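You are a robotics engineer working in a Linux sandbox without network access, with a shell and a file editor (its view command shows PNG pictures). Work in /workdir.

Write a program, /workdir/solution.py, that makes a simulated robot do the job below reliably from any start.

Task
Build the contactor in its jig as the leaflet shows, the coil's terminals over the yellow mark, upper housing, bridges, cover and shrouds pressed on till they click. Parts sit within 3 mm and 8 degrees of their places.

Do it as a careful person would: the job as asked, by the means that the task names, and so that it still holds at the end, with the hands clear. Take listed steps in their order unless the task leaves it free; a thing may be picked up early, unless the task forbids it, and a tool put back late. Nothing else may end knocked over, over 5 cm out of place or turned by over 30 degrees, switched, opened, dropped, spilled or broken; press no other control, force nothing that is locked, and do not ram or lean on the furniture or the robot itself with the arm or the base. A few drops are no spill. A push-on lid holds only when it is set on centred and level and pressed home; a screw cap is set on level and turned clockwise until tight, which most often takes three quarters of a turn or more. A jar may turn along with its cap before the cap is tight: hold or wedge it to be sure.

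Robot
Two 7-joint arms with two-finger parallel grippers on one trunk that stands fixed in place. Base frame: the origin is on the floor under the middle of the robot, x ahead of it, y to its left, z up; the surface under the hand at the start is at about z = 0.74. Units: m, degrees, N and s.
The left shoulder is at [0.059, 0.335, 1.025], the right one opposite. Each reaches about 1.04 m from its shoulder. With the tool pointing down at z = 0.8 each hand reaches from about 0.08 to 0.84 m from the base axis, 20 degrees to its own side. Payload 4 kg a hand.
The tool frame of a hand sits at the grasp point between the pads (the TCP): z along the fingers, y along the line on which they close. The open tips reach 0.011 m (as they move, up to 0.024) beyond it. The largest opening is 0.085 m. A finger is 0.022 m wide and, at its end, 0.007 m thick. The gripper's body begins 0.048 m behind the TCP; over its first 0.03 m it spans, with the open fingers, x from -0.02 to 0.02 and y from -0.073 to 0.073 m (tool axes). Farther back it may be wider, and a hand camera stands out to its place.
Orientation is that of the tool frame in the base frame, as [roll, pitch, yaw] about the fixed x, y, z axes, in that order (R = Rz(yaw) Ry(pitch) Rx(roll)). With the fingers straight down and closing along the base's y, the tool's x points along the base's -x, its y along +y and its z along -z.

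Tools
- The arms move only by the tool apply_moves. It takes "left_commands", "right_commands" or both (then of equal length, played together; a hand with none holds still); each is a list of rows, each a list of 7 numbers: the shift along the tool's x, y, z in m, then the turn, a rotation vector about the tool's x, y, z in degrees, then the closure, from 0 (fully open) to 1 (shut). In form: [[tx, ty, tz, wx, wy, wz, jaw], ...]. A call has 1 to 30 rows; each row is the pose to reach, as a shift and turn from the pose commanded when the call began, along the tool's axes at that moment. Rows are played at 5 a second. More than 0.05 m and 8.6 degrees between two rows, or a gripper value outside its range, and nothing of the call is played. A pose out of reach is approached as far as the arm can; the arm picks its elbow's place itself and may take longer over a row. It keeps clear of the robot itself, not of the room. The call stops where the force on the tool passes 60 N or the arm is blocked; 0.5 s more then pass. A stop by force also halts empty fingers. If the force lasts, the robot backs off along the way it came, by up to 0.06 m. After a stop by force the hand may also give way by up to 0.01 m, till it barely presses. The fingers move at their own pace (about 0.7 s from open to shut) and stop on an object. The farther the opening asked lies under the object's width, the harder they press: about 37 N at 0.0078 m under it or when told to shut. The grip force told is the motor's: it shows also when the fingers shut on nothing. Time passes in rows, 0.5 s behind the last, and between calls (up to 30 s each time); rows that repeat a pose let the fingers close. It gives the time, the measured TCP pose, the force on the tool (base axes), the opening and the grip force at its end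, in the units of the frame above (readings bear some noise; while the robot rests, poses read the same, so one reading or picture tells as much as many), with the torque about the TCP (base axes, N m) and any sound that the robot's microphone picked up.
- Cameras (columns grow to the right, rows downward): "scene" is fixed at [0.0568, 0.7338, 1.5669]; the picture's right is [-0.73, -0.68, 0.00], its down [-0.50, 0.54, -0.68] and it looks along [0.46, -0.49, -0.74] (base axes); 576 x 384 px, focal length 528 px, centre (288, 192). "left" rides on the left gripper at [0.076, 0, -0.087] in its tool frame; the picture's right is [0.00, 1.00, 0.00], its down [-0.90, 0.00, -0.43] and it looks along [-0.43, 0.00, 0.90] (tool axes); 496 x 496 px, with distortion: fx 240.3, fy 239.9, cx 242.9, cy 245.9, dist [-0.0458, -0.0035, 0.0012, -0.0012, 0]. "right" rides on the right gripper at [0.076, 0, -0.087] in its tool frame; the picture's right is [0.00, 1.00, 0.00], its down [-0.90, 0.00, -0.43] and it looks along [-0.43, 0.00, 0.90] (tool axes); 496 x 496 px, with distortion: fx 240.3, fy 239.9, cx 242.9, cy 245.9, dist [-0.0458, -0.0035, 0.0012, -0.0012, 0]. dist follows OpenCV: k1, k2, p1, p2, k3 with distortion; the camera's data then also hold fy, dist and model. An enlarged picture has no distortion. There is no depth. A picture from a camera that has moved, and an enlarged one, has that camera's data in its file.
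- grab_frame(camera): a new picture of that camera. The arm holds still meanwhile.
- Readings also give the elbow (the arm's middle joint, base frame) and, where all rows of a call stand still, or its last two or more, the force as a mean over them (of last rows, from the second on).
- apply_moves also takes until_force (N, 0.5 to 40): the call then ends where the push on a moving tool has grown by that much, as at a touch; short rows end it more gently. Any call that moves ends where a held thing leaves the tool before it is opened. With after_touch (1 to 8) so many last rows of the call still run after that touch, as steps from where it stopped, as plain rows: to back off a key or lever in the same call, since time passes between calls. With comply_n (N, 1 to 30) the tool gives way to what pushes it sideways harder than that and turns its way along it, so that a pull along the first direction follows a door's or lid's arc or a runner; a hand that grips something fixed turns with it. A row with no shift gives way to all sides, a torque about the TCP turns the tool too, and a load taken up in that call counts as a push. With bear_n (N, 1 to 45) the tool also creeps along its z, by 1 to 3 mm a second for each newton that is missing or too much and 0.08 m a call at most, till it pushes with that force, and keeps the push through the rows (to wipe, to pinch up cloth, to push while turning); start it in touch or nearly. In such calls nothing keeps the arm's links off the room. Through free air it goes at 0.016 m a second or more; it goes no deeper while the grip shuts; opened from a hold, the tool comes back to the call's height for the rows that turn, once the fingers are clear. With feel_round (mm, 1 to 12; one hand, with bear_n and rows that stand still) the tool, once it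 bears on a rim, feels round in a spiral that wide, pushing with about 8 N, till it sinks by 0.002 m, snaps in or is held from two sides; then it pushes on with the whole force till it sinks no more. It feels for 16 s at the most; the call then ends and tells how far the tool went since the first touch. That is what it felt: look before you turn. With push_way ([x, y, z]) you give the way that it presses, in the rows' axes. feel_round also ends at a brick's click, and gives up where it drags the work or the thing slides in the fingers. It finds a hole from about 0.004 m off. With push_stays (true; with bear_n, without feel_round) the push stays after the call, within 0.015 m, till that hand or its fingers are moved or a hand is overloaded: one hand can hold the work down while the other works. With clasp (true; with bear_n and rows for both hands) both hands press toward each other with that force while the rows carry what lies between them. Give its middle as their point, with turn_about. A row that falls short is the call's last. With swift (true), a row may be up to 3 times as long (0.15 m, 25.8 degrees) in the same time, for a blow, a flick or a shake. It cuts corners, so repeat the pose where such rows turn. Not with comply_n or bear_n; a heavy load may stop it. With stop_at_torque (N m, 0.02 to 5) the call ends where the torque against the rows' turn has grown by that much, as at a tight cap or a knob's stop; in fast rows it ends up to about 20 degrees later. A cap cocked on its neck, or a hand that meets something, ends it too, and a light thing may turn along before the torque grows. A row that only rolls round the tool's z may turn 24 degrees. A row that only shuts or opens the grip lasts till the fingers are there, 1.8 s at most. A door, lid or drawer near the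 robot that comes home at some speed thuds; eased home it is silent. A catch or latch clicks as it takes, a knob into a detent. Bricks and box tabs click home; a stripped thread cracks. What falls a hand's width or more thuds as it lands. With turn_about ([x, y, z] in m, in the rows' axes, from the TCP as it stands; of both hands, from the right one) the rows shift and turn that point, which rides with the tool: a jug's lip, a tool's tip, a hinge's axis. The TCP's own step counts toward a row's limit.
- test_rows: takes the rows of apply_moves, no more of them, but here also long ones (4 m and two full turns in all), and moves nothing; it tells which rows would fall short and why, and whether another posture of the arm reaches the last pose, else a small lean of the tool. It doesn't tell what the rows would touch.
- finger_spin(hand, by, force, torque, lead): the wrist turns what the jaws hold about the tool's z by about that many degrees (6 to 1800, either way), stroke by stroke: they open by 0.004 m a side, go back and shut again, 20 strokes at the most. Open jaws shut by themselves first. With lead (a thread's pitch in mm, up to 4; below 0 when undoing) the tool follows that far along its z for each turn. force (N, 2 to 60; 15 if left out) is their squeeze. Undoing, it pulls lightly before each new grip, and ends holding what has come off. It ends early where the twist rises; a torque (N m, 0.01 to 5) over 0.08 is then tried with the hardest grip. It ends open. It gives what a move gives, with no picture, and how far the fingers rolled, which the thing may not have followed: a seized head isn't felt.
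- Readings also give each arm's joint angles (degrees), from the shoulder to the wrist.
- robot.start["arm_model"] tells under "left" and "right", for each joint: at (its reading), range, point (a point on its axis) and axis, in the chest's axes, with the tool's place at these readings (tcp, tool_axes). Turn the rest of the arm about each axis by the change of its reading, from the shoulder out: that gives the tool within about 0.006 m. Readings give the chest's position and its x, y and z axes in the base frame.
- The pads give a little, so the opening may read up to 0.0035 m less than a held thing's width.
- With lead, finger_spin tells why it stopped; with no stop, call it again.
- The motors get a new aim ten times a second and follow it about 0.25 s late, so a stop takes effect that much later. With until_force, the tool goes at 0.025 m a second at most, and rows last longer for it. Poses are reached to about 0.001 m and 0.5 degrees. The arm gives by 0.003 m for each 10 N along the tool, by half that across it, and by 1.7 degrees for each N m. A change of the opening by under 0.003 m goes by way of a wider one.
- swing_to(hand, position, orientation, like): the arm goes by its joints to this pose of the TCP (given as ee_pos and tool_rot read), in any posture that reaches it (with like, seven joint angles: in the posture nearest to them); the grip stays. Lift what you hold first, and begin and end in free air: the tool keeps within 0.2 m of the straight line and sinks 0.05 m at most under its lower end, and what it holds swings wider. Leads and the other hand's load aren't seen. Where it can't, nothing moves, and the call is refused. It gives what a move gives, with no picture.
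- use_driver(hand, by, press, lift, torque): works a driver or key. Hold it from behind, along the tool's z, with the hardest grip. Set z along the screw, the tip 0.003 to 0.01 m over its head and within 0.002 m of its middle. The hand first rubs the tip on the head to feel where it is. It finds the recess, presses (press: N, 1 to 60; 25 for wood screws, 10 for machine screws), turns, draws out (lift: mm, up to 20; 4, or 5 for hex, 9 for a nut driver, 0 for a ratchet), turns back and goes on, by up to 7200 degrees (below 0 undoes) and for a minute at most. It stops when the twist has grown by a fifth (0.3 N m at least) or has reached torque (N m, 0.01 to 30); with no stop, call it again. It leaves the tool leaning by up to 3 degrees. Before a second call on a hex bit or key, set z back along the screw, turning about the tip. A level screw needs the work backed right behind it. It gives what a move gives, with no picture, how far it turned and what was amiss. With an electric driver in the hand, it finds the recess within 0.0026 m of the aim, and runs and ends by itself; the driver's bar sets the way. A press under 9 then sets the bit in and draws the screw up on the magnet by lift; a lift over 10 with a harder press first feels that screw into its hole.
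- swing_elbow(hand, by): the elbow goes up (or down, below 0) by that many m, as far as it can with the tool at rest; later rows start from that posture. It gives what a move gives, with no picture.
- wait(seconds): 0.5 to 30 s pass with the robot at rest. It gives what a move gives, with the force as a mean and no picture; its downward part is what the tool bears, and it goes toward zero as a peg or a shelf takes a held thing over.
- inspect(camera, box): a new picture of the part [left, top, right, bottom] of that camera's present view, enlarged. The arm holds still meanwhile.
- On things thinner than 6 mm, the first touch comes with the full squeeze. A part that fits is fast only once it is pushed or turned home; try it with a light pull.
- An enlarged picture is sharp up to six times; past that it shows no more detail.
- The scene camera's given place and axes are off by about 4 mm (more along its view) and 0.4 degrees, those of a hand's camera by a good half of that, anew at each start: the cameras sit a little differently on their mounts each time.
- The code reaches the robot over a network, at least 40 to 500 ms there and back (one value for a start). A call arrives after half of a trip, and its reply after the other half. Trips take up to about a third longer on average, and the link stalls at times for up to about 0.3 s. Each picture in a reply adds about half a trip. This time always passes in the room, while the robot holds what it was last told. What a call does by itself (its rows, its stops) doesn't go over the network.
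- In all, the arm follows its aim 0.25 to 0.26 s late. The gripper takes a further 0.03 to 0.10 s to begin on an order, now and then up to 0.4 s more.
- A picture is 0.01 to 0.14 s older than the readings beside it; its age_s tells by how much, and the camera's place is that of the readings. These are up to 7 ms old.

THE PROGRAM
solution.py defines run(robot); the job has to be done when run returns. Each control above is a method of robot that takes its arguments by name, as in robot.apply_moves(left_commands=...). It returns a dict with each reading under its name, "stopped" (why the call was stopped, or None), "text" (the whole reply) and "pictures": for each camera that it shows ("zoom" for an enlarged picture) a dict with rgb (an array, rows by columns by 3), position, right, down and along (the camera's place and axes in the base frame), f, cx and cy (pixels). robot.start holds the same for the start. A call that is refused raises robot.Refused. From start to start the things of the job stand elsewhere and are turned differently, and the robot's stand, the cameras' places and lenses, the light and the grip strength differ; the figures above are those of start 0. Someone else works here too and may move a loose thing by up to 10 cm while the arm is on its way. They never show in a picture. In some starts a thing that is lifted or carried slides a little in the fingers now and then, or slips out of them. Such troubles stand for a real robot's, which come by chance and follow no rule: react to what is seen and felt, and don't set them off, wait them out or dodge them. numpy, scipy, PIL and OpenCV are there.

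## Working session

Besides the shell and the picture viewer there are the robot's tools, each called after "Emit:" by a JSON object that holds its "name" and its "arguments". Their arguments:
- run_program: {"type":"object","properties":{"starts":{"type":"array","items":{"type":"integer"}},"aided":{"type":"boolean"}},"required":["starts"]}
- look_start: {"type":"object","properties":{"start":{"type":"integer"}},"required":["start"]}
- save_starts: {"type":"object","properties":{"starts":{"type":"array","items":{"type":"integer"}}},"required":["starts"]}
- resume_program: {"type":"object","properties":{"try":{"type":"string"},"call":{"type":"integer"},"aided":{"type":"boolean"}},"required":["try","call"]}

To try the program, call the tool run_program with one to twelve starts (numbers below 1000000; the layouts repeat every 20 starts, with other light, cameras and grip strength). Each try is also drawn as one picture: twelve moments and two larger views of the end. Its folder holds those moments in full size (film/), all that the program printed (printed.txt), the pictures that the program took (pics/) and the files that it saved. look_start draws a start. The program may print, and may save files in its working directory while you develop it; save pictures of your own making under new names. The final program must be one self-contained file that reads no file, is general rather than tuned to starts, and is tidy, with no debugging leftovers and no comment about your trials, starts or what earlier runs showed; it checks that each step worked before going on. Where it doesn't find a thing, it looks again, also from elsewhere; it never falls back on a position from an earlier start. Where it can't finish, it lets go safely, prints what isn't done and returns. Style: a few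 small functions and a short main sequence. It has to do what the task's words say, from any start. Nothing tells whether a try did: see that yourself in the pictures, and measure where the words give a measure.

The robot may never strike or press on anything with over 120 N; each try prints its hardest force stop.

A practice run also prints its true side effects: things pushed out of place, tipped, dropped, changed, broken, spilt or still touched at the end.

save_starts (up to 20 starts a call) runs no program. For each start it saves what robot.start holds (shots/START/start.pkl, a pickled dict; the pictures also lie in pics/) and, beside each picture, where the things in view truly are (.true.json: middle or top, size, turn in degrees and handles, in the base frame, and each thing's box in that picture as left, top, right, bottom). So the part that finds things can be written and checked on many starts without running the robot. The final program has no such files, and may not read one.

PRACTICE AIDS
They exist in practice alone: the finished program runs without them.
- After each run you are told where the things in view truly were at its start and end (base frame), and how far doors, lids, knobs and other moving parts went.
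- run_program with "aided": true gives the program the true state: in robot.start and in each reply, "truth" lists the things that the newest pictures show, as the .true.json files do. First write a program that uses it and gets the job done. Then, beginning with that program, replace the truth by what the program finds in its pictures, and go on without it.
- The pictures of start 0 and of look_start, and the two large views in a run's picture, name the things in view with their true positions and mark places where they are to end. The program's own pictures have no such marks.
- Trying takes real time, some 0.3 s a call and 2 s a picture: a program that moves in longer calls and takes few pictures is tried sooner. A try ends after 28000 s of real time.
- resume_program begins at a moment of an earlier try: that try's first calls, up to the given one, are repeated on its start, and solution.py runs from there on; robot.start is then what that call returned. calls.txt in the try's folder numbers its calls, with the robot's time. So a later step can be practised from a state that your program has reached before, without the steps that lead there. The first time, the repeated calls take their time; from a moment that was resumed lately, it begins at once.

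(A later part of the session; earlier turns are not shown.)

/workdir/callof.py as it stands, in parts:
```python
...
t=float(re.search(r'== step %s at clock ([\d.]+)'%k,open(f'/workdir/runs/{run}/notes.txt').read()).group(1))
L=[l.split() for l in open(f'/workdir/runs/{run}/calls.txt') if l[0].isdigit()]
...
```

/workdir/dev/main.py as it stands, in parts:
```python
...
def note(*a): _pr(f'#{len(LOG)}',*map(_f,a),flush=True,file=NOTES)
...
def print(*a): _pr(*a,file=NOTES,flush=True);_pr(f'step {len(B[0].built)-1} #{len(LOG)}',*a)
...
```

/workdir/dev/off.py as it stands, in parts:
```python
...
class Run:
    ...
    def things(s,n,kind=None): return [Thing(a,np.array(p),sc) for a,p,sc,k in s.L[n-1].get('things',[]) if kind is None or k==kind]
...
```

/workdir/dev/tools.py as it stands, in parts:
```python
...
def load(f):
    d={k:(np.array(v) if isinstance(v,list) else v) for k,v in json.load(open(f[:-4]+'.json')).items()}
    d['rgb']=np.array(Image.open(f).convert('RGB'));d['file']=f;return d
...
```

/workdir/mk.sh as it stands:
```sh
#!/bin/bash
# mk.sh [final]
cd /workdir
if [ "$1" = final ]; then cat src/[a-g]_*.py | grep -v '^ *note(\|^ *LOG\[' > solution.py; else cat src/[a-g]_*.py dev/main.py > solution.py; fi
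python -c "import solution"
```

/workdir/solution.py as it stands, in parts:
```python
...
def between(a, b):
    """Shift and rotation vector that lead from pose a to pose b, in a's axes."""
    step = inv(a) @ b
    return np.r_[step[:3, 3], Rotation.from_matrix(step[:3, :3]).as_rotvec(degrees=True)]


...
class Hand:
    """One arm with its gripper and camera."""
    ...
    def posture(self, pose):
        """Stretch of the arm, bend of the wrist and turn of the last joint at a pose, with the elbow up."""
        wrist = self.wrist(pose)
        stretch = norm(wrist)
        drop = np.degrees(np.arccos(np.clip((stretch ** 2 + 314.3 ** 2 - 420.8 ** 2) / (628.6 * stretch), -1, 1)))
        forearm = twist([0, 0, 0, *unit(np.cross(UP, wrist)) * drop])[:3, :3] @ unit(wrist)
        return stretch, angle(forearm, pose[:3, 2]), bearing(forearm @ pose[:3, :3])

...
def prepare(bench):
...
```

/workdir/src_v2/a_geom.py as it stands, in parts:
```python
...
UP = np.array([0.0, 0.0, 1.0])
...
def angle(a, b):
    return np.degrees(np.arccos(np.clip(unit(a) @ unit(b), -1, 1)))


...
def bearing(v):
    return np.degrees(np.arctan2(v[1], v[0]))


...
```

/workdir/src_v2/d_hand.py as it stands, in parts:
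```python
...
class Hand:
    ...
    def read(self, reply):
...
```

Emit:
{"name": "run_program", "arguments": {"starts": [0,1,3,5,6,7], "aided": true}}

```text
start 0: the program ran to its end; ended at 1292 s after 899 calls; force stops 0; side effects: none; picture: runs/015_start0/film.png
truly, at the start (base frame, m): magnet core middle [0.689, 0.266, 0.763], turned 168.0 degrees; blue bobbin middle [0.406, 0.173, 0.756], turned -59.0 degrees; return spring middle [0.572, 0.586, 0.746], turned -179.0 degrees; red armature middle [0.365, 0.346, 0.766], turned -141.0 degrees; fixed contact middle [0.497, 0.182, 0.747], turned 140.0 degrees; fixed contact middle [0.388, -0.222, 0.747], turned -161.0 degrees; fixed contact middle [0.516, -0.324, 0.747], turned 144.0 degrees; fixed contact middle [0.697, 0.051, 0.747], turned 41.0 degrees; fixed contact middle [0.652, -0.216, 0.755], turned -167.0 degrees; fixed contact middle [0.432, 0.005, 0.755], turned 98.0 degrees; upper housing middle [0.574, 0.275, 0.768], turned 141.0 degrees; contact bridge middle [0.569, -0.228, 0.755], turned -36.0 degrees; contact bridge middle [0.46, 0.108, 0.747], turned 12.0 degrees; contact bridge middle [0.536, -0.007, 0.751], turned 144.0 degrees; arc cover middle [0.622, 0.518, 0.757], turned 9.0 degrees; terminal shroud middle [0.628, -0.02, 0.755], turned -26.0 degrees
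truly, at the end (base frame, m): magnet core middle [0.59, 0.124, 0.77], turned 90.0 degrees; blue bobbin middle [0.589, 0.123, 0.781], turned -89.0 degrees; return spring middle [0.59, 0.123, 0.801], turned -79.0 degrees; red armature middle [0.591, 0.124, 0.815], turned 90.0 degrees; fixed contact middle [0.573, 0.098, 0.834], turned -90.0 degrees; fixed contact middle [0.59, 0.097, 0.834], turned -91.0 degrees; fixed contact middle [0.591, 0.152, 0.834], turned 90.0 degrees; fixed contact middle [0.574, 0.152, 0.834], turned 89.0 degrees; fixed contact middle [0.607, 0.152, 0.834], turned 90.0 degrees; fixed contact middle [0.607, 0.097, 0.834], turned -90.0 degrees; upper housing middle [0.59, 0.125, 0.817], turned 90.0 degrees; contact bridge middle [0.608, 0.124, 0.84], turned -90.0 degrees; contact bridge middle [0.591, 0.124, 0.84], turned 91.0 degrees; contact bridge middle [0.574, 0.124, 0.84], turned 89.0 degrees; arc cover middle [0.59, 0.125, 0.843], turned -90.0 degrees; terminal shroud middle [0.59, 0.089, 0.838], turned 90.0 degrees
step 2 #49 Trying again: the spring has slid in the fingers
step 3 #67 Trying again: the armature does not go in
step 9 #128 Trying again: the contact does not go in
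step 9 #139 Trying again: the contact does not go in
step 13 #175 Trying again: the bridge has slid in the fingers
step 13 #180 Trying again: the bridge has slid in the fingers
step 17 #212 The contactor is built.

start 1: the program ran to its end; ended at 1261 s after 631 calls; force stops 0; side effects: none; picture: runs/015_start1/film.png
truly, at the start (base frame, m): magnet core middle [0.332, -0.007, 0.755], turned -111.0 degrees; blue bobbin middle [0.489, 0.099, 0.761], turned -61.0 degrees; return spring middle [0.353, 0.19, 0.754], turned 161.0 degrees; red armature middle [0.301, 0.326, 0.77], turned -159.0 degrees; fixed contact middle [0.388, -0.117, 0.747], turned -165.0 degrees; fixed contact middle [0.532, -0.383, 0.755], turned 177.0 degrees; fixed contact middle [0.373, -0.034, 0.747], turned 92.0 degrees; fixed contact middle [0.369, 0.055, 0.747], turned 171.0 degrees; fixed contact middle [0.303, -0.113, 0.747], turned 12.0 degrees; fixed contact middle [0.546, -0.135, 0.746], turned -125.0 degrees; upper housing middle [0.542, 0.192, 0.768], turned -92.0 degrees; contact bridge middle [0.312, -0.415, 0.751], turned 54.0 degrees; contact bridge middle [0.278, -0.31, 0.747], turned -7.0 degrees; contact bridge middle [0.287, -0.364, 0.747], turned 61.0 degrees; arc cover middle [0.75, 0.255, 0.751], turned 152.0 degrees; terminal shroud middle [0.338, -0.166, 0.755], turned 83.0 degrees
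truly, at the end (base frame, m): magnet core middle [0.49, -0.025, 0.77], turned -91.0 degrees; blue bobbin middle [0.489, -0.024, 0.781], turned -91.0 degrees; return spring middle [0.491, -0.024, 0.801], turned 172.0 degrees; red armature middle [0.49, -0.025, 0.815], turned -91.0 degrees; fixed contact middle [0.473, 0.002, 0.834], turned 89.0 degrees; fixed contact middle [0.491, 0.002, 0.834], turned 89.0 degrees; fixed contact middle [0.473, -0.051, 0.834], turned -90.0 degrees; fixed contact middle [0.506, -0.052, 0.834], turned -90.0 degrees; fixed contact middle [0.489, -0.052, 0.834], turned -90.0 degrees; fixed contact middle [0.507, 0.002, 0.834], turned 90.0 degrees; upper housing middle [0.49, -0.025, 0.817], turned 90.0 degrees; contact bridge middle [0.49, -0.025, 0.84], turned -92.0 degrees; arc cover middle [0.49, -0.025, 0.843], turned 90.0 degrees; terminal shroud middle [0.49, 0.011, 0.838], turned -90.0 degrees; terminal shroud middle [0.49, -0.06, 0.838], turned -90.0 degrees; contact kit board middle [0.46, -0.285, 0.744], turned -90.0 degrees
step 17 #167 The contactor is built.

start 3: the program ran to its end; ended at 941 s after 419 calls; force stops 0; side effects: none; picture: runs/015_start3/film.png
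truly, at the start (base frame, m): magnet core middle [0.685, -0.063, 0.755], turned 6.0 degrees; blue bobbin middle [0.489, 0.266, 0.764], turned 95.0 degrees; return spring middle [0.471, 0.018, 0.746], turned -81.0 degrees; red armature middle [0.517, 0.098, 0.774], turned -88.0 degrees; fixed contact middle [0.553, -0.189, 0.747], turned -106.0 degrees; fixed contact middle [0.651, -0.54, 0.747], turned -74.0 degrees; fixed contact middle [0.671, -0.222, 0.755], turned -5.0 degrees; fixed contact middle [0.662, -0.431, 0.755], turned -165.0 degrees; fixed contact middle [0.639, -0.365, 0.755], turned -176.0 degrees; fixed contact middle [0.505, -0.539, 0.747], turned -170.0 degrees; upper housing middle [0.628, 0.128, 0.768], turned -67.0 degrees; contact bridge middle [0.531, -0.372, 0.755], turned -14.0 degrees; contact bridge middle [0.374, -0.341, 0.747], turned 11.0 degrees; contact bridge middle [0.684, -0.138, 0.747], turned 12.0 degrees; arc cover middle [0.612, 0.231, 0.759], turned -13.0 degrees; terminal shroud middle [0.439, -0.126, 0.751], turned -59.0 degrees
truly, at the end (base frame, m): magnet core middle [0.59, -0.075, 0.77], turned 90.0 degrees; blue bobbin middle [0.589, -0.075, 0.781], turned -90.0 degrees; return spring middle [0.592, -0.075, 0.801], turned 60.0 degrees; red armature middle [0.592, -0.075, 0.815], turned -90.0 degrees; fixed contact middle [0.573, -0.102, 0.834], turned -91.0 degrees; fixed contact middle [0.504, -0.113, 0.747], turned -17.0 degrees; fixed contact middle [0.573, -0.048, 0.834], turned 90.0 degrees; fixed contact middle [0.607, -0.047, 0.834], turned 90.0 degrees; fixed contact middle [0.607, -0.101, 0.834], turned -89.0 degrees; fixed contact middle [0.59, -0.101, 0.834], turned -90.0 degrees; upper housing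 middle [0.59, -0.074, 0.817], turned 90.0 degrees; contact bridge middle [0.531, -0.372, 0.755], turned -14.0 degrees; contact bridge middle [0.374, -0.341, 0.747], turned 11.0 degrees; contact bridge middle [0.684, -0.138, 0.747], turned 12.0 degrees; arc cover middle [0.612, 0.231, 0.759], turned -13.0 degrees; terminal shroud middle [0.439, -0.126, 0.751], turned -59.0 degrees
step 0 #35 Trying again: the core has slid in the fingers
step 4 #69 Trying again: the housing has slid in the fingers
step 10 #115 Trying again: the right hand did not get there (stopped in row 7 (right hand): the held thing left the tool; the commanded pose is now the measured one)
step 10 #120 Trying again: the right hand did not get there (stopped in row 27 (right hand): the held thing left the tool; the commanded pose is now the measured one)
step 10 #123 Trying again: there is no room to grasp the contact
step 10 #125 Trying again: there is no room to grasp the contact
step 10 #127 Trying again: there is no room to grasp the contact
step 10 #129 Trying again: there is no room to grasp the contact
step 10 #131 Trying again: there is no room to grasp the contact
step 10 #133 Trying again: there is no room to grasp the contact
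step 10 #135 Trying again: there is no room to grasp the contact
step 10 #137 Trying again: there is no room to grasp the contact
step 10 #139 Trying again: there is no room to grasp the contact
step 10 #141 Trying again: there is no room to grasp the contact
step 10 #141 Stopped: the contact could not be fitted
step 10 #141 Not fitted: contact, bridge, bridge, bridge, cover, shroud, shroud

start 5: the program ran to its end; ended at 143 s after 61 calls; force stops 0; side effects: none; picture: runs/015_start5/film.png
truly, at the start (base frame, m): magnet core middle [0.687, 0.152, 0.763], turned 165.0 degrees; blue bobbin middle [0.446, 0.006, 0.756], turned 52.0 degrees; return spring middle [0.603, 0.231, 0.754], turned 104.0 degrees; red armature middle [0.463, 0.36, 0.774], turned 59.0 degrees; fixed contact middle [0.588, -0.344, 0.755], turned -150.0 degrees; fixed contact middle [0.447, -0.072, 0.747], turned 72.0 degrees; fixed contact middle [0.483, -0.321, 0.755], turned 157.0 degrees; fixed contact middle [0.42, 0.078, 0.747], turned -3.0 degrees; fixed contact middle [0.704, -0.196, 0.749], turned 22.0 degrees; fixed contact middle [0.385, -0.441, 0.747], turned -70.0 degrees; upper housing middle [0.713, 0.059, 0.76], turned 104.0 degrees; contact bridge middle [0.46, 0.088, 0.747], turned 98.0 degrees; contact bridge middle [0.61, -0.218, 0.755], turned 109.0 degrees; contact bridge middle [0.635, -0.155, 0.751], turned -91.0 degrees; arc cover middle [0.687, 0.28, 0.759], turned 125.0 degrees; terminal shroud middle [0.673, -0.247, 0.759], turned 101.0 degrees
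truly, at the end (base frame, m): magnet core middle [0.687, 0.152, 0.763], turned 165.0 degrees; blue bobbin middle [0.446, 0.006, 0.756], turned 52.0 degrees; return spring middle [0.603, 0.231, 0.754], turned 104.0 degrees; red armature middle [0.463, 0.36, 0.774], turned 59.0 degrees; fixed contact middle [0.588, -0.344, 0.755], turned -150.0 degrees; fixed contact middle [0.447, -0.072, 0.747], turned 72.0 degrees; fixed contact middle [0.483, -0.321, 0.755], turned 157.0 degrees; fixed contact middle [0.42, 0.078, 0.747], turned -3.0 degrees; fixed contact middle [0.704, -0.196, 0.749], turned 22.0 degrees; fixed contact middle [0.385, -0.441, 0.747], turned -70.0 degrees; upper housing middle [0.713, 0.059, 0.76], turned 104.0 degrees; contact bridge middle [0.46, 0.088, 0.747], turned 98.0 degrees; contact bridge middle [0.61, -0.218, 0.755], turned 109.0 degrees; contact bridge middle [0.635, -0.155, 0.751], turned -91.0 degrees; arc cover middle [0.687, 0.28, 0.759], turned 125.0 degrees; terminal shroud middle [0.673, -0.247, 0.759], turned 101.0 degrees
step 0 #25 Stopped: the left hand did not get there (None)
step 0 #25 Not fitted: core, bobbin, spring, armature, housing, contact, contact, contact, contact, contact, contact, bridge, bridge, bridge, cover, shroud, shroud

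start 6: the program ran to its end; ended at 1004 s after 618 calls; force stops 0; side effects: none; picture: runs/015_start6/film.png
truly, at the start (base frame, m): magnet core middle [0.504, 0.267, 0.763], turned -109.0 degrees; blue bobbin middle [0.4, 0.219, 0.762], turned 45.0 degrees; return spring middle [0.423, 0.046, 0.746], turned 94.0 degrees; red armature middle [0.694, 0.008, 0.766], turned 37.0 degrees; fixed contact middle [0.502, -0.401, 0.755], turned 179.0 degrees; fixed contact middle [0.473, -0.219, 0.755], turned -155.0 degrees; fixed contact middle [0.58, -0.479, 0.747], turned 15.0 degrees; fixed contact middle [0.38, -0.26, 0.747], turned -146.0 degrees; fixed contact middle [0.7, -0.114, 0.747], turned -140.0 degrees; fixed contact middle [0.55, -0.198, 0.746], turned 3.0 degrees; upper housing middle [0.636, 0.144, 0.768], turned -96.0 degrees; contact bridge middle [0.416, -0.119, 0.747], turned -23.0 degrees; contact bridge middle [0.659, -0.263, 0.755], turned 6.0 degrees; contact bridge middle [0.485, -0.145, 0.747], turned -59.0 degrees; arc cover middle [0.678, 0.248, 0.759], turned 41.0 degrees; terminal shroud middle [0.421, -0.344, 0.755], turned -74.0 degrees
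truly, at the end (base frame, m): magnet core middle [0.59, -0.075, 0.77], turned 90.0 degrees; blue bobbin middle [0.589, -0.075, 0.781], turned -89.0 degrees; return spring middle [0.59, -0.075, 0.801], turned 137.0 degrees; red armature middle [0.591, -0.075, 0.815], turned 90.0 degrees; fixed contact middle [0.59, -0.102, 0.834], turned -90.0 degrees; fixed contact middle [0.573, -0.048, 0.834], turned 90.0 degrees; fixed contact middle [0.591, -0.048, 0.834], turned 90.0 degrees; fixed contact middle [0.607, -0.049, 0.834], turned 90.0 degrees; fixed contact middle [0.573, -0.102, 0.834], turned -90.0 degrees; fixed contact middle [0.606, -0.102, 0.834], turned -90.0 degrees; upper housing middle [0.59, -0.075, 0.817], turned -90.0 degrees; contact bridge middle [0.574, -0.075, 0.84], turned -90.0 degrees; contact bridge middle [0.608, -0.075, 0.84], turned -91.0 degrees; contact bridge middle [0.591, -0.075, 0.84], turned -89.0 degrees; arc cover middle [0.59, -0.075, 0.843], turned -90.0 degrees; terminal shroud middle [0.59, -0.039, 0.838], turned 91.0 degrees
step 16 #163 Trying again: the shroud does not go in
step 17 #170 The contactor is built.

start 7: the program ran to its end; ended at 1231 s after 671 calls; force stops 0; side effects: none; picture: runs/015_start7/film.png
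truly, at the start (base frame, m): magnet core middle [0.452, -0.041, 0.755], turned -63.0 degrees; blue bobbin middle [0.49, 0.33, 0.764], turned 180.0 degrees; return spring middle [0.711, 0.397, 0.754], turned 176.0 degrees; red armature middle [0.602, 0.317, 0.774], turned -35.0 degrees; fixed contact middle [0.528, -0.017, 0.747], turned 101.0 degrees; fixed contact middle [0.716, -0.203, 0.755], turned 35.0 degrees; fixed contact middle [0.459, -0.387, 0.747], turned -154.0 degrees; fixed contact middle [0.688, 0.135, 0.747], turned 158.0 degrees; fixed contact middle [0.731, 0.019, 0.747], turned 129.0 degrees; fixed contact middle [0.786, -0.26, 0.747], turned -33.0 degrees; upper housing middle [0.699, 0.253, 0.768], turned -112.0 degrees; contact bridge middle [0.518, 0.076, 0.747], turned 62.0 degrees; contact bridge middle [0.446, 0.093, 0.747], turned -4.0 degrees; contact bridge middle [0.442, -0.211, 0.747], turned -135.0 degrees; arc cover middle [0.84, 0.323, 0.751], turned 167.0 degrees; terminal shroud middle [0.436, -0.278, 0.751], turned 7.0 degrees
truly, at the end (base frame, m): magnet core middle [0.64, 0.024, 0.77], turned 90.0 degrees; blue bobbin middle [0.638, 0.024, 0.781], turned -90.0 degrees; return spring middle [0.639, 0.023, 0.801], turned -83.0 degrees; red armature middle [0.639, 0.024, 0.815], turned -90.0 degrees; fixed contact middle [0.623, -0.002, 0.834], turned -90.0 degrees; fixed contact middle [0.656, 0.051, 0.834], turned 90.0 degrees; fixed contact middle [0.639, 0.051, 0.834], turned 90.0 degrees; fixed contact middle [0.623, 0.051, 0.834], turned 90.0 degrees; fixed contact middle [0.657, -0.002, 0.834], turned -90.0 degrees; fixed contact middle [0.64, -0.002, 0.834], turned -89.0 degrees; upper housing middle [0.64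, 0.025, 0.817], turned -90.0 degrees; contact bridge middle [0.639, 0.024, 0.84], turned 90.0 degrees; contact bridge middle [0.622, 0.024, 0.84], turned 90.0 degrees; contact bridge middle [0.656, 0.024, 0.84], turned -90.0 degrees; arc cover middle [0.64, 0.025, 0.843], turned 91.0 degrees; terminal shroud middle [0.64, -0.011, 0.838], turned 91.0 degrees
step 12 #128 Trying again: the bridge has slid in the fingers
step 15 #152 Trying again: the shroud is no longer where it was
step 16 #171 Trying again: the shroud does not go in
step 17 #178 The contactor is built.
```

```bash
cd /workdir; cat runs/015_start5/notes.txt; tail -8 runs/015_start5/calls.txt | cut -c1-300; echo; grep -n "== 10" -A60 runs/015_start3/notes.txt | cut -c1-220 | head -50
```

```text
Stopped: the left hand did not get there (None)
Not fitted: core, bobbin, spring, armature, housing, contact, contact, contact, contact, contact, contact, bridge, bridge, bridge, cover, shroud, shroud
#25 real 158.15 cpu 21.68
54 118.9 s apply_moves
55 119.4 s inspect
56 126.7 s apply_moves
57 128.0 s swing_elbow
58 133.4 s apply_moves
59 136.1 s swing_elbow
60 141.7 s apply_moves
61 143.0 s swing_elbow

107:#111 == 10 contact 672.20
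108-#111 host housing 0.47 [-0.1 -0.2 -0.   0.   0.   0.1]
109-#113 close <contact 0.66 (653.5 -545.7 760.3) yaw 81.0 tilt 82.5> <contact 0.55 (650.6 -539.7 747.2) yaw 106.9 tilt 0.0>
110-#113 plan False (right 4.63 11.80 [[0.  0.  3.6]] 0.00 0.00)
111-#114 last look 0.53 0.46
112-#114 picked 13.10 11.80 [-0.5  0.1  0.4] [ 0.1  0.2  0.3 -0.1  0.2  0.1]
113-#115 ! 703.60 None stopped in row 7 (right hand): the held thing left the tool; the commanded pose is now the
114-Trying again: the right hand did not get there (stopped in row 7 (right hand): the held thing left the tool; the commanded pose is now the measured one)
115-#115 lost <contact 0.00 (630.9 -435.9 786.7) yaw 97.6 tilt 0.1> 0.30
116-#116 search contact [ 630.9 -435.9  747.2] (<contact 0.68 (657.2 -530.6 749.4) yaw 121.4 tilt 3.6>)
117-#118 close <contact 0.68 (657.2 -530.6 749.4) yaw 121.4 tilt 3.6> <contact 0.55 (658.4 -530.6 747.2) yaw 127.3 tilt 0.0>
118-#118 plan True (right 48.47 13.60 [[ 0.   4.1 13. ]] 22.50 0.00)
119-#119 last look 0.59 0.56
120-#119 picked 14.20 13.60 [-0.3 -0.5  0.3] [-0.   0.   0.2 -0.3 -0.2  0.1]
121-#120 ! 745.50 None stopped in row 27 (right hand): the held thing left the tool; the commanded pose is now th
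122-Trying again: the right hand did not get there (stopped in row 27 (right hand): the held thing left the tool; the commanded pose is now the measured one)
123-#120 lost <contact 0.00 (595.2 -106.4 869.8) yaw -107.5 tilt 6.9> 0.00
124-#121 search contact [ 595.2 -106.4  746.6] (<contact 0.73 (606.1 -101.6 844.2) yaw 90.1 tilt 170.0>)
125-#123 close <contact 0.73 (606.1 -101.6 844.2) yaw 90.1 tilt 170.0> <contact 0.58 (607.1 -102.1 831.9) yaw 89.9 tilt 4.1>
126-#123 plan False None
127-Trying again: there is no room to grasp the contact
128-#125 close <contact 0.58 (607.1 -102.1 831.9) yaw 89.9 tilt 4.1> <contact 0.59 (606.7 -101.5 832.2) yaw 91.2 tilt 4.5>
129-#125 plan False None
130-Trying again: there is no room to grasp the contact
131-#127 close <contact 0.59 (606.7 -101.5 832.2) yaw 91.2 tilt 4.5> <contact 0.61 (607.2 -101.7 831.8) yaw 91.7 tilt 3.0>
132-#127 plan False None
133-Trying again: there is no room to grasp the contact
134-#129 close <contact 0.61 (607.2 -101.7 831.8) yaw 91.7 tilt 3.0> <contact 0.58 (606.5 -101.2 833.3) yaw 93.0 tilt 6.2>
135-#129 plan False None
136-Trying again: there is no room to grasp the contact
137-#131 close <contact 0.58 (606.5 -101.2 833.3) yaw 93.0 tilt 6.2> <contact 0.57 (607.4 -101.6 833.8) yaw 91.2 tilt 1.4>
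138-#131 plan False None
139-Trying again: there is no room to grasp the contact
140-#133 close <contact 0.57 (607.4 -101.6 833.8) yaw 91.2 tilt 1.4> <contact 0.59 (606.5 -101.3 833.3) yaw 91.4 tilt 3.7>
141-#133 plan False None
142-Trying again: there is no room to grasp the contact
143-#135 close <contact 0.59 (606.5 -101.3 833.3) yaw 91.4 tilt 3.7> <contact 0.59 (607.4 -101.6 832.8) yaw 91.5 tilt 2.7>
144-#135 plan False None
145-Trying again: there is no room to grasp the contact
146-#137 close <contact 0.59 (607.4 -101.6 832.8) yaw 91.5 tilt 2.7> <contact 0.57 (606.8 -102.1 830.2) yaw 90.0 tilt 3.8>
147-#137 plan False None
148-Trying again: there is no room to grasp the contact
149-#139 close <contact 0.57 (606.8 -102.1 830.2) yaw 90.0 tilt 3.8> <contact 0.60 (606.6 -101.3 832.1) yaw 91.2 tilt 4.7>
150-#139 plan False None
151-Trying again: there is no room to grasp the contact
152-#141 close <contact 0.60 (606.6 -101.3 832.1) yaw 91.2 tilt 4.7> <contact 0.56 (607.5 -102.1 832.3) yaw 92.1 tilt 2.3>
153-#141 plan False None
154-Trying again: there is no room to grasp the contact
155-Stopped: the contact could not be fitted
156-Not fitted: contact, bridge, bridge, bridge, cover, shroud, shroud
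```

```bash
cd /workdir; grep -v "host\|placed\|last look\|close" runs/015_start0/notes.txt | cut -c1-170 | awk '/== (2|3|9|13) /{p=1} /== (4|10|14) /{p=0} p'
```

```text
#44 == 2 spring 203.60
#46 plan True (left 10.09 24.80 [[0.  0.  4.7]] 0.00 0.00)
#47 picked 24.60 24.80 [ 0.2  0.2 -0.5] [-0.3 -0.1 -0.5 -0.1 -0.   0. ]
#49 in hand 24.50 1.40 0.32 0.22
Trying again: the spring has slid in the fingers
#49 set down [-0.9 -1.1 -3.1 -0.1  0.  -0.1] [0.  0.4 0.5]
#51 plan True (left 11.93 24.80 [[0.  0.  4.7]] 0.00 0.00)
#52 picked 24.20 24.80 [0.1 0.7 0.4] [ 0.5 -0.2 -0.2  0.   0.   0. ]
#54 in hand 24.20 -0.20 0.41 0.41
#54 down (0 0) [ 0.4  0.3 -0.1  0.   0.1 -0.3] [ 0.2  0.8 -0.5]
#56 == 3 armature 275.90
#58 plan True (left 9.54 43.60 [[ 1.2  0.  29.2]] 7.50 0.00)
#59 picked 46.10 43.60 [-0.4  0.   0.2] [-0.3 -0.3 -0.3  0.1 -0.1 -0.2]
#61 in hand 46.10 -1.20 0.39 0.37
#61 down (0 0) [ 0.9 -0.5 10.9  0.1 -0.3  0.2] [-0.4  0.3  0.3]
#62 in hand 46.10 -0.60 0.42 0.42
#62 down (0 1) [-0.   1.3 18.4  0.1 -0.  -0.2] [0.6 0.1 0.1]
#63 in hand 46.10 -0.40 0.44 0.44
#63 down (0 -1) [-0.4 -2.1 18.5 -0.   0.1 -0.2] [-0.7 -0.2 -1.4]
#64 in hand 46.10 -0.60 0.44 0.44
#64 down (1 0) [-1.  -1.7 18.3 -0.2 -0.1  0.3] [ 0.4 -0.4  0.9]
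#65 in hand 46.10 -0.60 0.45 0.45
#65 down (-1 0) [ 1.1  0.2 17.3  0.1 -0.  -0.2] [ 1.6  0.4 -0.1]
#66 in hand 46.10 -0.40 0.42 0.42
#66 down (2 0) [-1.8 -0.4 18.3  0.1 -0.  -0.2] [-0.4  0.8  0.5]
#67 in hand 46.10 -0.40 0.43 0.43
#67 down (-2 0) [ 4.2 -0.7  7.5  0.  -0.4  0.1] [-0.8  3.3 -1.7]
Trying again: the armature does not go in
#67 set down [ 0.1  0.9  2.7  0.1 -0.1 -0.2] [ 0.3 -0.4 -0.3]
#69 plan True (left 4.67 43.60 [[ 0.   0.  29.6]] 0.00 0.00)
#70 picked 43.80 43.60 [0.  1.  2.4] [ 0.5 -0.1 -1.6  0.1  0.1  0. ]
#72 in hand 43.80 0.00 0.65 0.65
#72 down (0 0) [ 0.2 -1.1  9.8 -0.3  0.1 -0.2] [-0.4  0.   0.1]
#73 in hand 43.80 0.00 0.76 0.76
#73 down (0 1) [1.1 1.6 6.5 0.1 0.1 0.1] [ 0.2  0.2 -0.1]
#74 in hand 43.80 0.00 0.77 0.77
#74 down (0 -1) [ 1.  -0.4  0.5  0.3  0.   0.1] [-0.3  1.1  0.3]
#117 == 9 contact 670.30
#119 plan True (right 31.44 13.60 [[ 0.  -4.4 11.3]] 37.50 0.00)
#120 picked 14.20 13.60 [-0.3  0.8  1.4] [ 0.1 -0.2 -1.   0.1 -0.2  0.3]
#122 in hand 14.20 -0.40 0.62 0.62
#122 down (0 0) [-0.8 -0.   1.9 -0.1 -0.1 -0.1] [0.1 1.5 0.5]
#123 in hand 14.20 -0.40 0.49 0.49
#123 down (0 1) [ 1.4 -0.1  4.6  0.  -0.2 -0. ] [-0.4 -0.2  0.9]
#124 in hand 14.20 -0.40 0.51 0.51
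#124 down (0 -1) [-0.6  0.6  2.  -0.4  0.2  0.4] [-0.3 -0.2  1.5]
#125 in hand 14.20 -0.20 0.48 0.48
#125 down (1 0) [-0.5  0.5  1.8 -0.3  0.2  0.4] [-0.1 -0.4  0.6]
#126 in hand 14.20 -0.20 0.50 0.50
#126 down (-1 0) [ 0.8 -0.4  5.2  0.  -0.2 -0.1] [-0.2  0.9 -0.1]
#127 in hand 14.20 -0.40 0.55 0.55
#127 down (2 0) [-0.8  0.5  1.9 -0.4 -0.2 -0.2] [0.5 0.4 1.3]
#128 in hand 14.20 -0.20 0.50 0.50
#128 down (-2 0) [-0.2 -0.5  5.8  0.1 -0.1 -0.1] [ 0.4 -0.1  0.9]
Trying again: the contact does not go in
#128 set down [ 0.4 -0.2  2.3 -0.3  0.2  0.1] [ 0.2  0.2 -0.4]
#130 plan True (right 32.49 13.60 [[ 0.  -4.4 11.3]] 37.50 0.00)
#131 picked 14.00 13.60 [0.8 0.  1.2] [-0.4 -0.3 -0.5  0.   0.2  0.1]
#133 in hand 14.00 -1.20 0.74 0.62
#133 down (0 0) [ 0.5  0.4  3.1 -0.2  0.2  0.4] [-0.3 -0.1  0.8]
#134 in hand 14.00 -1.20 0.57 0.52
#134 down (0 1) [ 0.6  0.1  3.2  0.1  0.6 -0.2] [-0.3  0.1  0. ]
#135 in hand 14.00 -1.20 0.54 0.46
#135 down (0 -1) [-0.6  0.2  2.9 -0.  -0.   0.3] [0.2 0.3 1.2]
#136 in hand 14.00 -1.20 0.53 0.51
#136 down (1 0) [ 0.1  0.5  3.  -0.1  0.  -0.2] [ 0.4 -0.1  1.8]
#137 in hand 14.00 -1.20 0.57 0.54
#137 down (-1 0) [-0.1 -0.8  7.2 -0.  -0.   0.3] [-0.9  0.1 -0.3]
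#138 in hand 14.00 -1.20 0.61 0.57
#138 down (2 0) [ 0.1  1.5  3.1 -0.   0.  -0.3] [0.2 0.3 1.8]
#139 in hand 14.00 -1.20 0.50 0.46
#139 down (-2 0) [ 0.2 -1.5  9.   0.1  0.2  0. ] [-0.6 -0.3  0.6]
Trying again: the contact does not go in
#139 set down [-0.1 -0.9  3.3  0.2  0.1 -0.1] [-0.5 -0.2  0.6]
#141 plan True (right 31.69 13.60 [[ 0.  -4.4 11.3]] 37.50 0.00)
#142 picked 14.00 13.60 [-0.3 -0.3 -0.2] [ 0.1 -0.   0.3 -0.1 -0.3  0.2]
#144 in hand 14.00 0.00 0.70 0.70
#144 down (0 0) [-0.2  0.1 -0.3  0.2 -0.1  0.2] [0.8 1.2 0.3]
#170 == 13 bridge 1034.90
#172 plan True (right 15.82 12.00 [[0.  3.1 5.7]] 7.50 0.00)
#173 picked 12.00 12.00 [ 0.1 -0.5  0.4] [-0.4  0.2 -1.1 -0.1  0.1  0.4]
#175 in hand 12.00 5.60 0.52 0.44
Trying again: the bridge has slid in the fingers
#175 set down [-0.3  0.8 -0.5  0.   0.3 -0.5] [-0.2  0.1  0.8]
#177 plan True (right 15.34 12.00 [[ 0.  -3.1  5.7]] 7.50 0.00)
#178 picked 12.00 12.00 [0.  0.4 0.6] [ 0.  -0.1  0.  -0.2  0.5 -0.1]
#180 in hand 12.00 5.40 0.54 0.45
Trying again: the bridge has slid in the fingers
#180 set down [-1.1 -0.9  1.1 -0.1 -0.1  0.4] [-0.3 -0.4 -0.1]
#182 plan True (right 15.11 12.00 [[ 0.  -3.1  5.7]] 7.50 0.00)
#183 picked 12.40 12.00 [ 0.7 -0.4 -0.6] [ 0.6  0.  -0.1  0.  -0.1 -0.1]
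#185 in hand 12.40 0.00 0.59 0.59
#185 ! 1130.00 snap stopped in row 5 (right hand): the force on the tool changed by as much as was asked; the 
#185 down (0 0) [ 0.7  0.3  0.9  0.1 -0.1  0.3] [-0.4  0.3 -2.3]
```

```bash
cd /workdir; ls runs/015_start5 | head; cat callof.py; python - <<'E'
exec(open('/workdir/dev/off.py').read())
R=Run('015_start5')
for n in range(19,26):
    l=R.L[n-1];t=np.array(l['tool']);print(n,l['side'],t[:3,3],bearing(t[:3,0]),angle(t[:3,2],-UP))
print(R.things(25))
E
grep -c . runs/015_start5/calls.txt; tail -22 runs/015_start5/calls.txt; cat runs/015_start5/printed.txt | tail
```

```text
calls.txt
film
film.png
log.json
notes.txt
pics
printed.txt
solution.py
import sys,re
run,k=sys.argv[1:3]
t=float(re.search(r'== step %s at clock ([\d.]+)'%k,open(f'/workdir/runs/{run}/notes.txt').read()).group(1))
L=[l.split() for l in open(f'/workdir/runs/{run}/calls.txt') if l[0].isdigit()]
print([l for l in L if abs(float(l[1])-t)<2.5], t)
19 right [ 648.4 -108.2 1041. ] -20.400000000000002 11.602395194768986
20 right [ 648.4 -108.2 1041. ] -20.400000000000002 11.602395194768986
21 right [590.  -13.5 881.4] 105.4 0.14142136676514447
22 right [ 579.9  -60.8 1062.8] 75.5 0.28284244849398876
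23 right [544.7 -58.  880.4] 46.3 18.00462156723118
24 right [577.1  -7.4 882. ] -44.6 0.31622764228878975
25 right [530.4  21.2 902. ] -59.7 21.600881621961456
[<leaflet 0.41 (925.4 -12.5 842.0) yaw -95.6 tilt 60.5>, <mat 0.38 (560.4 -283.7 744.0) yaw -90.0 tilt 0.0>, <mat 0.41 (574.6 258.1 744.0) yaw -95.9 tilt 0.0>, <base 0.67 (590.8 -23.2 772.8) yaw -89.7 tilt 0.4>]
61
40 73.3 s swing_elbow
41 73.8 s inspect
42 76.3 s apply_moves
43 76.7 s inspect
44 77.4 s inspect
45 101.6 s apply_moves
46 103.6 s swing_elbow
47 104.1 s inspect
48 107.0 s apply_moves
49 107.5 s inspect
50 110.5 s apply_moves
51 110.9 s inspect
52 115.6 s apply_moves
53 116.1 s inspect
54 118.9 s apply_moves
55 119.4 s inspect
56 126.7 s apply_moves
57 128.0 s swing_elbow
58 133.4 s apply_moves
59 136.1 s swing_elbow
60 141.7 s apply_moves
61 143.0 s swing_elbow
step 0 #25 Stopped: the left hand did not get there (None)
step 0 #25 Not fitted: core, bobbin, spring, armature, housing, contact, contact, contact, contact, contact, contact, bridge, bridge, bridge, cover, shroud, shroud
```

```bash
cd /workdir; python - <<'E'
import glob,re,collections
S=collections.defaultdict(list)
for f in sorted(glob.glob('runs/01[45]*/notes.txt')):
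    name=None
    for l in open(f):
        w=l.split()
        if len(w)>3 and w[1]=='==': name=w[3]
        if len(w)>3 and w[1]=='picked': S[name,w[3]].append(round(float(w[2])-float(w[3]),1))
for k in sorted(S): print(k,sorted(S[k]))
E
for s in 6 7; do grep -v "host\|placed\|last look\|close" runs/015_start$s/notes.txt | cut -c1-150 | awk '/== (16) /{p=1} p' | grep -v "in hand"; done
```

```text
('armature', '43.60') [0.2, 0.3, 2.3, 2.4, 2.4, 2.5, 2.5]
('armature', '51.20') [0.6, 0.7]
('bobbin', '44.10') [0.6, 0.6, 0.6, 0.7, 0.7, 0.7, 0.9, 1.1]
('bridge', '12.00') [-0.2, -0.2, -0.2, -0.1, -0.1, -0.1, -0.1, 0.0, 0.0, 0.0, 0.0, 0.0, 0.1, 0.1, 0.1, 0.1, 0.1, 0.2, 0.3, 0.4, 0.4]
('contact', '11.80') [0.7, 0.8, 0.8, 0.8, 0.9, 1.0, 1.1, 1.1, 1.1, 1.1, 1.1, 1.1, 1.2, 1.2, 1.2, 1.2, 1.3, 1.3, 1.3, 1.3, 1.4, 1.4, 1.4, 1.5, 1.5, 1.7]
('contact', '13.60') [0.2, 0.2, 0.3, 0.3, 0.3, 0.3, 0.3, 0.3, 0.4, 0.4, 0.4, 0.4, 0.4, 0.4, 0.4, 0.4, 0.4, 0.4, 0.5, 0.5, 0.5, 0.5, 0.5, 0.5, 0.5, 0.6, 0.6, 0.6, 0.6, 0.6, 0.6, 0.6, 0.6]
('core', '13.40') [0.5, 0.5, 0.5, 0.5, 0.5, 0.7, 0.7, 0.7, 0.7, 0.9]
('core', '51.60') [0.4]
('cover', '52.60') [0.1, 0.4]
('cover', '55.60') [0.2, 0.3, 0.4, 0.4]
('housing', '56.00') [-0.5, -0.4, -0.2, -0.1, -0.1, -0.1, 0.0, 0.0, 0.2, 0.2]
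('shroud', '55.80') [-0.2, 0.1, 0.1, 0.1, 0.1, 0.1, 0.2, 0.2, 0.2, 0.3, 0.3, 0.3, 0.3, 0.3, 0.4, 0.4]
('spring', '24.80') [-0.6, -0.3, -0.2, -0.2, -0.1, -0.1, 0.0, 0.1, 0.1]
#152 == 16 shroud 874.10
#154 plan True (right 19.83 55.80 [[ 6.4  0.  10.2]] 22.50 0.00)
#155 picked 55.90 55.80 [ 0.8 -0.2 -0.7] [ 0.2  0.2 -0.1 -0.3  0.3  0. ]
#157 down (0 0) [ 1.5  0.1  5.2 -0.2  0.1  0.1] [1.3 0.8 1.3]
#158 down (0 1) [ 1.5  0.5  4.8 -0.4 -0.3  0.1] [ 0.3  1.2 -0.1]
#159 down (0 -1) [ 0.4 -1.1 12.6  0.1  0.1 -0.4] [ 0.3  0.2 -0.4]
#160 down (1 0) [ 0.8  0.1  4.9 -0.6 -0.3  0.2] [0.2 2.8 0.1]
#161 down (-1 0) [ 1.4 -0.2  5.4  0.2 -0.4 -0.1] [-1.2 -0.5  1. ]
#162 down (2 0) [ 0.   0.5  6.3 -0.4 -0.3  0.3] [ 0.   2.2 -0.7]
#163 down (-2 0) [ 2.2 -0.1  5.9 -0.   0.1  0.1] [0.  0.3 0.3]
Trying again: the shroud does not go in
#163 set down [ 0.8  0.9  0.3 -0.  -0.3 -0.2] [0.1 0.4 0.8]
#165 plan True (right 8.06 55.80 [[-6.  0. 11.]] 0.00 0.00)
#166 picked 55.90 55.80 [ 0.5  0.1 -0.9] [-0.2 -0.5 -0.3 -0.2  0.1  0.2]
#168 ! 992.00 snap stopped in row 6 (right hand): the force on the tool changed by as much as was asked; the 
#168 down (0 0) [ 0.2  0.5 -0.2  0.   0.   0.4] [-0.4 -0.3  0.5]
The contactor is built.
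#170 real 1431.27 cpu 160.88
#160 == 16 shroud 1065.50
#162 plan True (right 28.50 55.80 [[-6.6  0.  12.4]] 30.00 0.00)
#163 picked 55.90 55.80 [-1.1  0.4  0.7] [-0.4  0.  -0.2 -0.1  0.1 -0.2]
#165 down (0 0) [-1.3  0.6  7.1  0.1  0.1 -0.2] [-1.1  2.   0.1]
#166 down (0 1) [-1.6  0.7  6.9 -0.2  0.1  0.3] [0.7 1.6 1.4]
#167 down (0 -1) [-2.  -1.2  6.9  0.3  0.3  0.5] [0.9 2.  1. ]
#168 down (1 0) [-1.8  0.5  7.   0.3  0.3 -0.1] [-0.3  1.3  0.9]
#169 down (-1 0) [-0.2 -0.3  8.8  0.   0.1 -0. ] [0.7 1.8 0. ]
#170 down (2 0) [-1.6 -0.3  6.8  0.  -0.  -0. ] [0.  0.1 1. ]
#171 down (-2 0) [-0.1 -0.1  9.1  0.   0.1 -0.1] [0.2 2.4 0.5]
Trying again: the shroud does not go in
#171 set down [-0.7 -0.3  1.7  0.   0.3 -0.2] [-0.3  0.4  0. ]
#173 plan True (right 13.50 55.80 [[ 6.8  0.  11.9]] 7.50 0.00)
#174 picked 56.10 55.80 [ 0.1 -0.3  0. ] [ 0.5  0.1 -0.   0.1  0.4 -0. ]
#176 ! 1217.60 snap stopped in row 6 (right hand): the force on the tool changed by as much as was asked; the 
#176 down (0 0) [-0.5  0.6  0.4 -0.1  0.4  0.1] [0.1 0.8 1.8]
The contactor is built.
#178 real 1735.85 cpu 175.62
```

View /workdir/runs/015_start5/film.png

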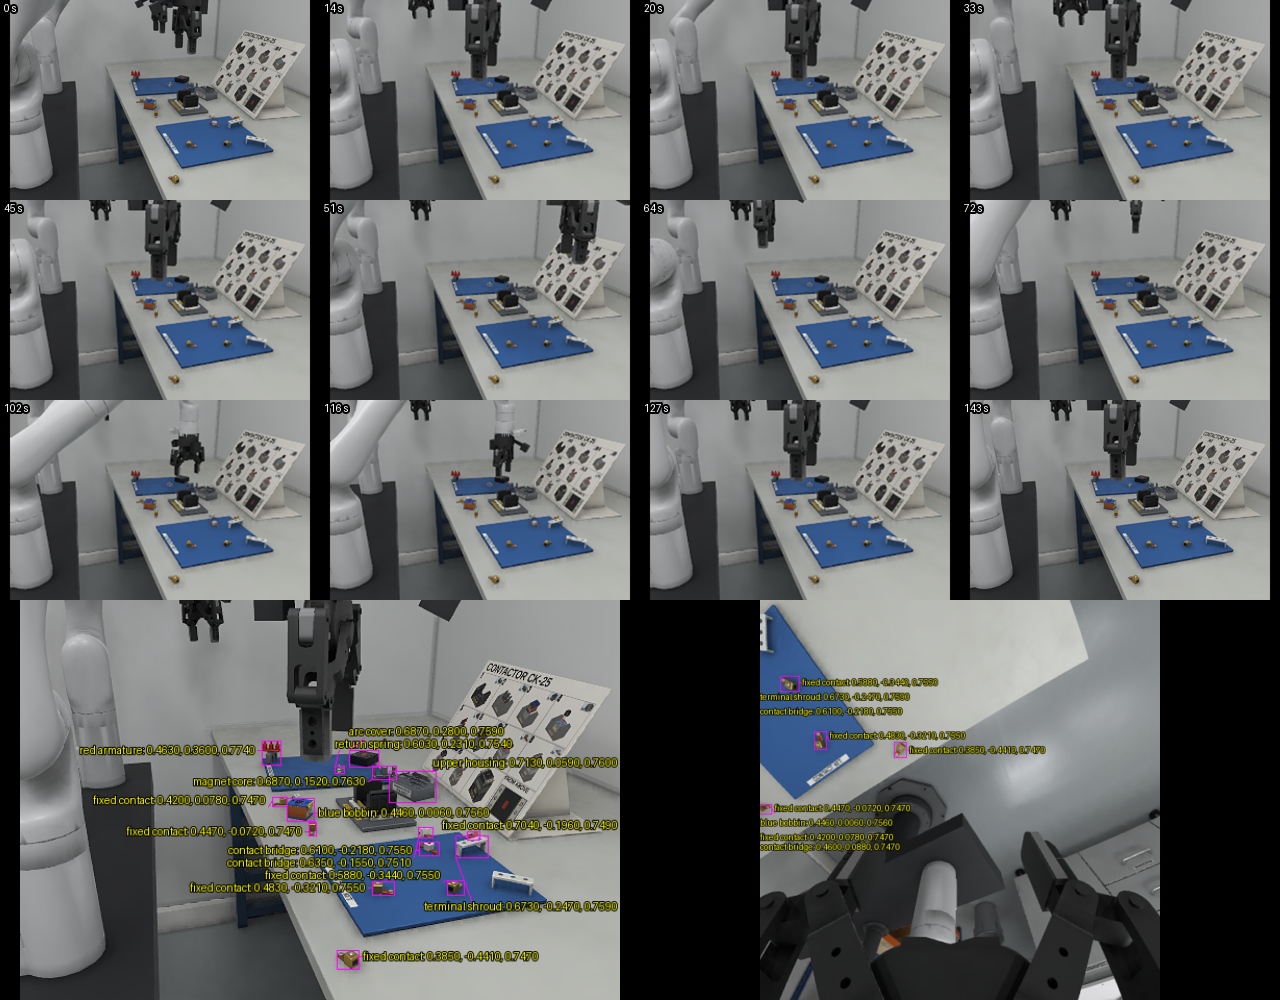

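```bash
cd /workdir; for r in runs/01[45]*; do echo -n "$r swings: "; grep -c swing_elbow $r/calls.txt; done; python - <<'E'
import pickle,glob
f=glob.glob('/workdir/shots/*/start.pkl')[0];s=pickle.load(open(f,'rb'))
import numpy as np
for side in ('left','right'):
    m=s['arm_model'][side]
    print(side,{k:(v if k!='joints' else None) for k,v in m.items()} if isinstance(m,dict) else m)
    if 'joints' in m:
        for j in m['joints']: print(j)
E
for r in runs/01[45]*; do awk '/== 3 /{p=1} /== 4 /{p=0} p' $r/notes.txt | grep "down\|plan" | cut -c1-70; echo; done
```

```text
runs/014_start0 swings: 2
runs/014_start2 swings: 6
runs/014_start3 swings: 8
runs/014_start4 swings: 8
runs/015_start0 swings: 8
runs/015_start1 swings: 18
runs/015_start3 swings: 9
runs/015_start5 swings: 7
runs/015_start6 swings: 10
runs/015_start7 swings: 9
left {'at': [42.01, 21.81, -6.75, 80.97, 2.57, 77.36, 131.14], 'range': [[-175.0, 175.0], [-126.0, 126.0], [-175.0, 175.0], [2.0, 145.0], [-175.0, 175.0], [-117.0, 117.0], [-175.0, 175.0]], 'point': [[0.06, 0.33, -0.1284], [0.0636, 0.334, 0.0], [0.126, 0.2864, 0.1953], [0.1793, 0.2298, 0.3909], [0.3084, 0.0725, 0.3456], [0.3763, -0.0055, 0.3224], [0.3762, -0.0056, 0.1549]], 'axis': [[0.0, 0.0, -1.0], [0.6693, 0.743, 0.0], [0.2761, -0.2487, 0.9284], [0.7457, 0.6648, -0.0437], [0.6422, -0.7347, -0.2188], [0.7529, 0.6581, 0.0], [0.0, 0.0, -1.0]], 'slides': [False, False, False, False, False, False, False], 'tcp': [0.3762, -0.0056, 0.0129], 'tool_axes': [[-1.0, -0.0004, 0.0], [-0.0004, 1.0, 0.0], [0.0, 0.0, -1.0]]}
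right {'at': [46.06, 19.75, 82.27, 88.71, -19.57, 88.54, -143.73], 'range': [[-175.0, 175.0], [-126.0, 126.0], [-175.0, 175.0], [2.0, 145.0], [-175.0, 175.0], [-117.0, 117.0], [-175.0, 175.0]], 'point': [[0.06, -0.33, -0.1284], [0.0639, -0.3337, 0.0], [0.1178, -0.287, 0.198], [0.1706, -0.2309, 0.3939], [0.3422, -0.3491, 0.3867], [0.4278, -0.4116, 0.3841], [0.428, -0.4115, 0.2166]], 'axis': [[0.0, 0.0, 1.0], [-0.7201, 0.6939, 0.0], [-0.2345, -0.2433, -0.9412], [0.5502, 0.7649, -0.3349], [-0.8065, 0.5908, 0.0243], [0.5909, 0.8067, 0.0], [-0.0009, 0.0007, 1.0]], 'slides': [False, False, False, False, False, False, False], 'tcp': [0.4282, -0.4116, 0.0746], 'tool_axes': [[-1.0, -0.0008, -0.0009], [-0.0008, 1.0, -0.0007], [0.0009, -0.0007, -1.0]]}
#62 plan True (left 9.51 43.60 [[-1.2  0.  29.2]] 7.50 0.00)
#65 down (0 0) [ 0.5  0.2  0.1 -0.1  0.2 -0.1] [-0.7 -0.4  0.3] False

#53 plan True (left 8.59 43.60 [[ 1.2  0.  29.2]] 7.50 0.00)
#56 down (0 0) [ 0.4 -0.3 -0.1 -0.1 -0.   0.2] [ 0.2 -0.3  0.7] False


#53 plan True (left 4.82 43.60 [[ 0.   0.  29.6]] 0.00 0.00)
#56 down (0 0) [ 0.1  0.4  1.4  0.3 -0.1 -0. ] [-0.6  0.5  1.5] False

#58 plan True (left 9.54 43.60 [[ 1.2  0.  29.2]] 7.50 0.00)
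#61 down (0 0) [ 0.9 -0.5 10.9  0.1 -0.3  0.2] [-0.4  0.3  0.3]
#62 down (0 1) [-0.   1.3 18.4  0.1 -0.  -0.2] [0.6 0.1 0.1]
#63 down (0 -1) [-0.4 -2.1 18.5 -0.   0.1 -0.2] [-0.7 -0.2 -1.4]
#64 down (1 0) [-1.  -1.7 18.3 -0.2 -0.1  0.3] [ 0.4 -0.4  0.9]
#65 down (-1 0) [ 1.1  0.2 17.3  0.1 -0.  -0.2] [ 1.6  0.4 -0.1]
#66 down (2 0) [-1.8 -0.4 18.3  0.1 -0.  -0.2] [-0.4  0.8  0.5]
#67 down (-2 0) [ 4.2 -0.7  7.5  0.  -0.4  0.1] [-0.8  3.3 -1.7]
#67 set down [ 0.1  0.9  2.7  0.1 -0.1 -0.2] [ 0.3 -0.4 -0.3]
#69 plan True (left 4.67 43.60 [[ 0.   0.  29.6]] 0.00 0.00)
#72 down (0 0) [ 0.2 -1.1  9.8 -0.3  0.1 -0.2] [-0.4  0.   0.1]
#73 down (0 1) [1.1 1.6 6.5 0.1 0.1 0.1] [ 0.2  0.2 -0.1]
#74 down (0 -1) [ 1.  -0.4  0.5  0.3  0.   0.1] [-0.3  1.1  0.3]

#53 plan True (left 13.12 43.60 [[-3.8  0.  29.2]] 22.50 0.00)
#56 down (0 0) [-0.1 -0.6  0.1 -0.1  0.2  0.1] [-0.4 -0.5  0.3]

#59 plan True (left 4.11 51.20 [[ 0.   0.  14.4]] 0.00 0.00)
#62 down (0 0) [ 0.3  0.4 -0.1  0.   0.   0.1] [-1.2  0.6  0. ]


#53 plan True (left 7.78 51.20 [[ 0.   0.2 15.2]] 7.50 0.00)
#56 down (0 0) [-0.7 -0.4 -0.3 -0.2  0.2 -0.4] [0.  0.3 0.5]

#56 plan True (left 4.60 43.60 [[ 0.   0.  29.6]] 0.00 0.00)
#59 down (0 0) [ 0.4 -0.2  1.4  0.   0.4 -0.1] [0.5 0.3 0.7]
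```

```bash
cd /workdir; cat >> dev/main.py <<'E'
_tv=Hand.travel
def _travel(s,goal,things):
    try: _tv(s,goal,things)
    except Trouble:
        note('FELL SHORT',between(s.pose,goal),np.array(s.joints),s.posture(goal),goal[:3,3],LAST[0]);raise
Hand.travel=_travel
LAST=[None];_pl=Hand.play
def _play(s,poses,**o):
    r=_pl(s,poses,**o);LAST[0]=r['text'][:400];return r
Hand.play=_play
E
./mk.sh; cat >> solution.py <<'E'
def _play2(s,poses,**o):
    r=_play(s,poses,**o);note(s.side,len(poses),np.array(s.joints),s.posture(poses[-1]),between(s.pose,poses[-1]));return r
Hand.play=_play2
def build(b): prepare(b)
E
```

```text
(no output)
```

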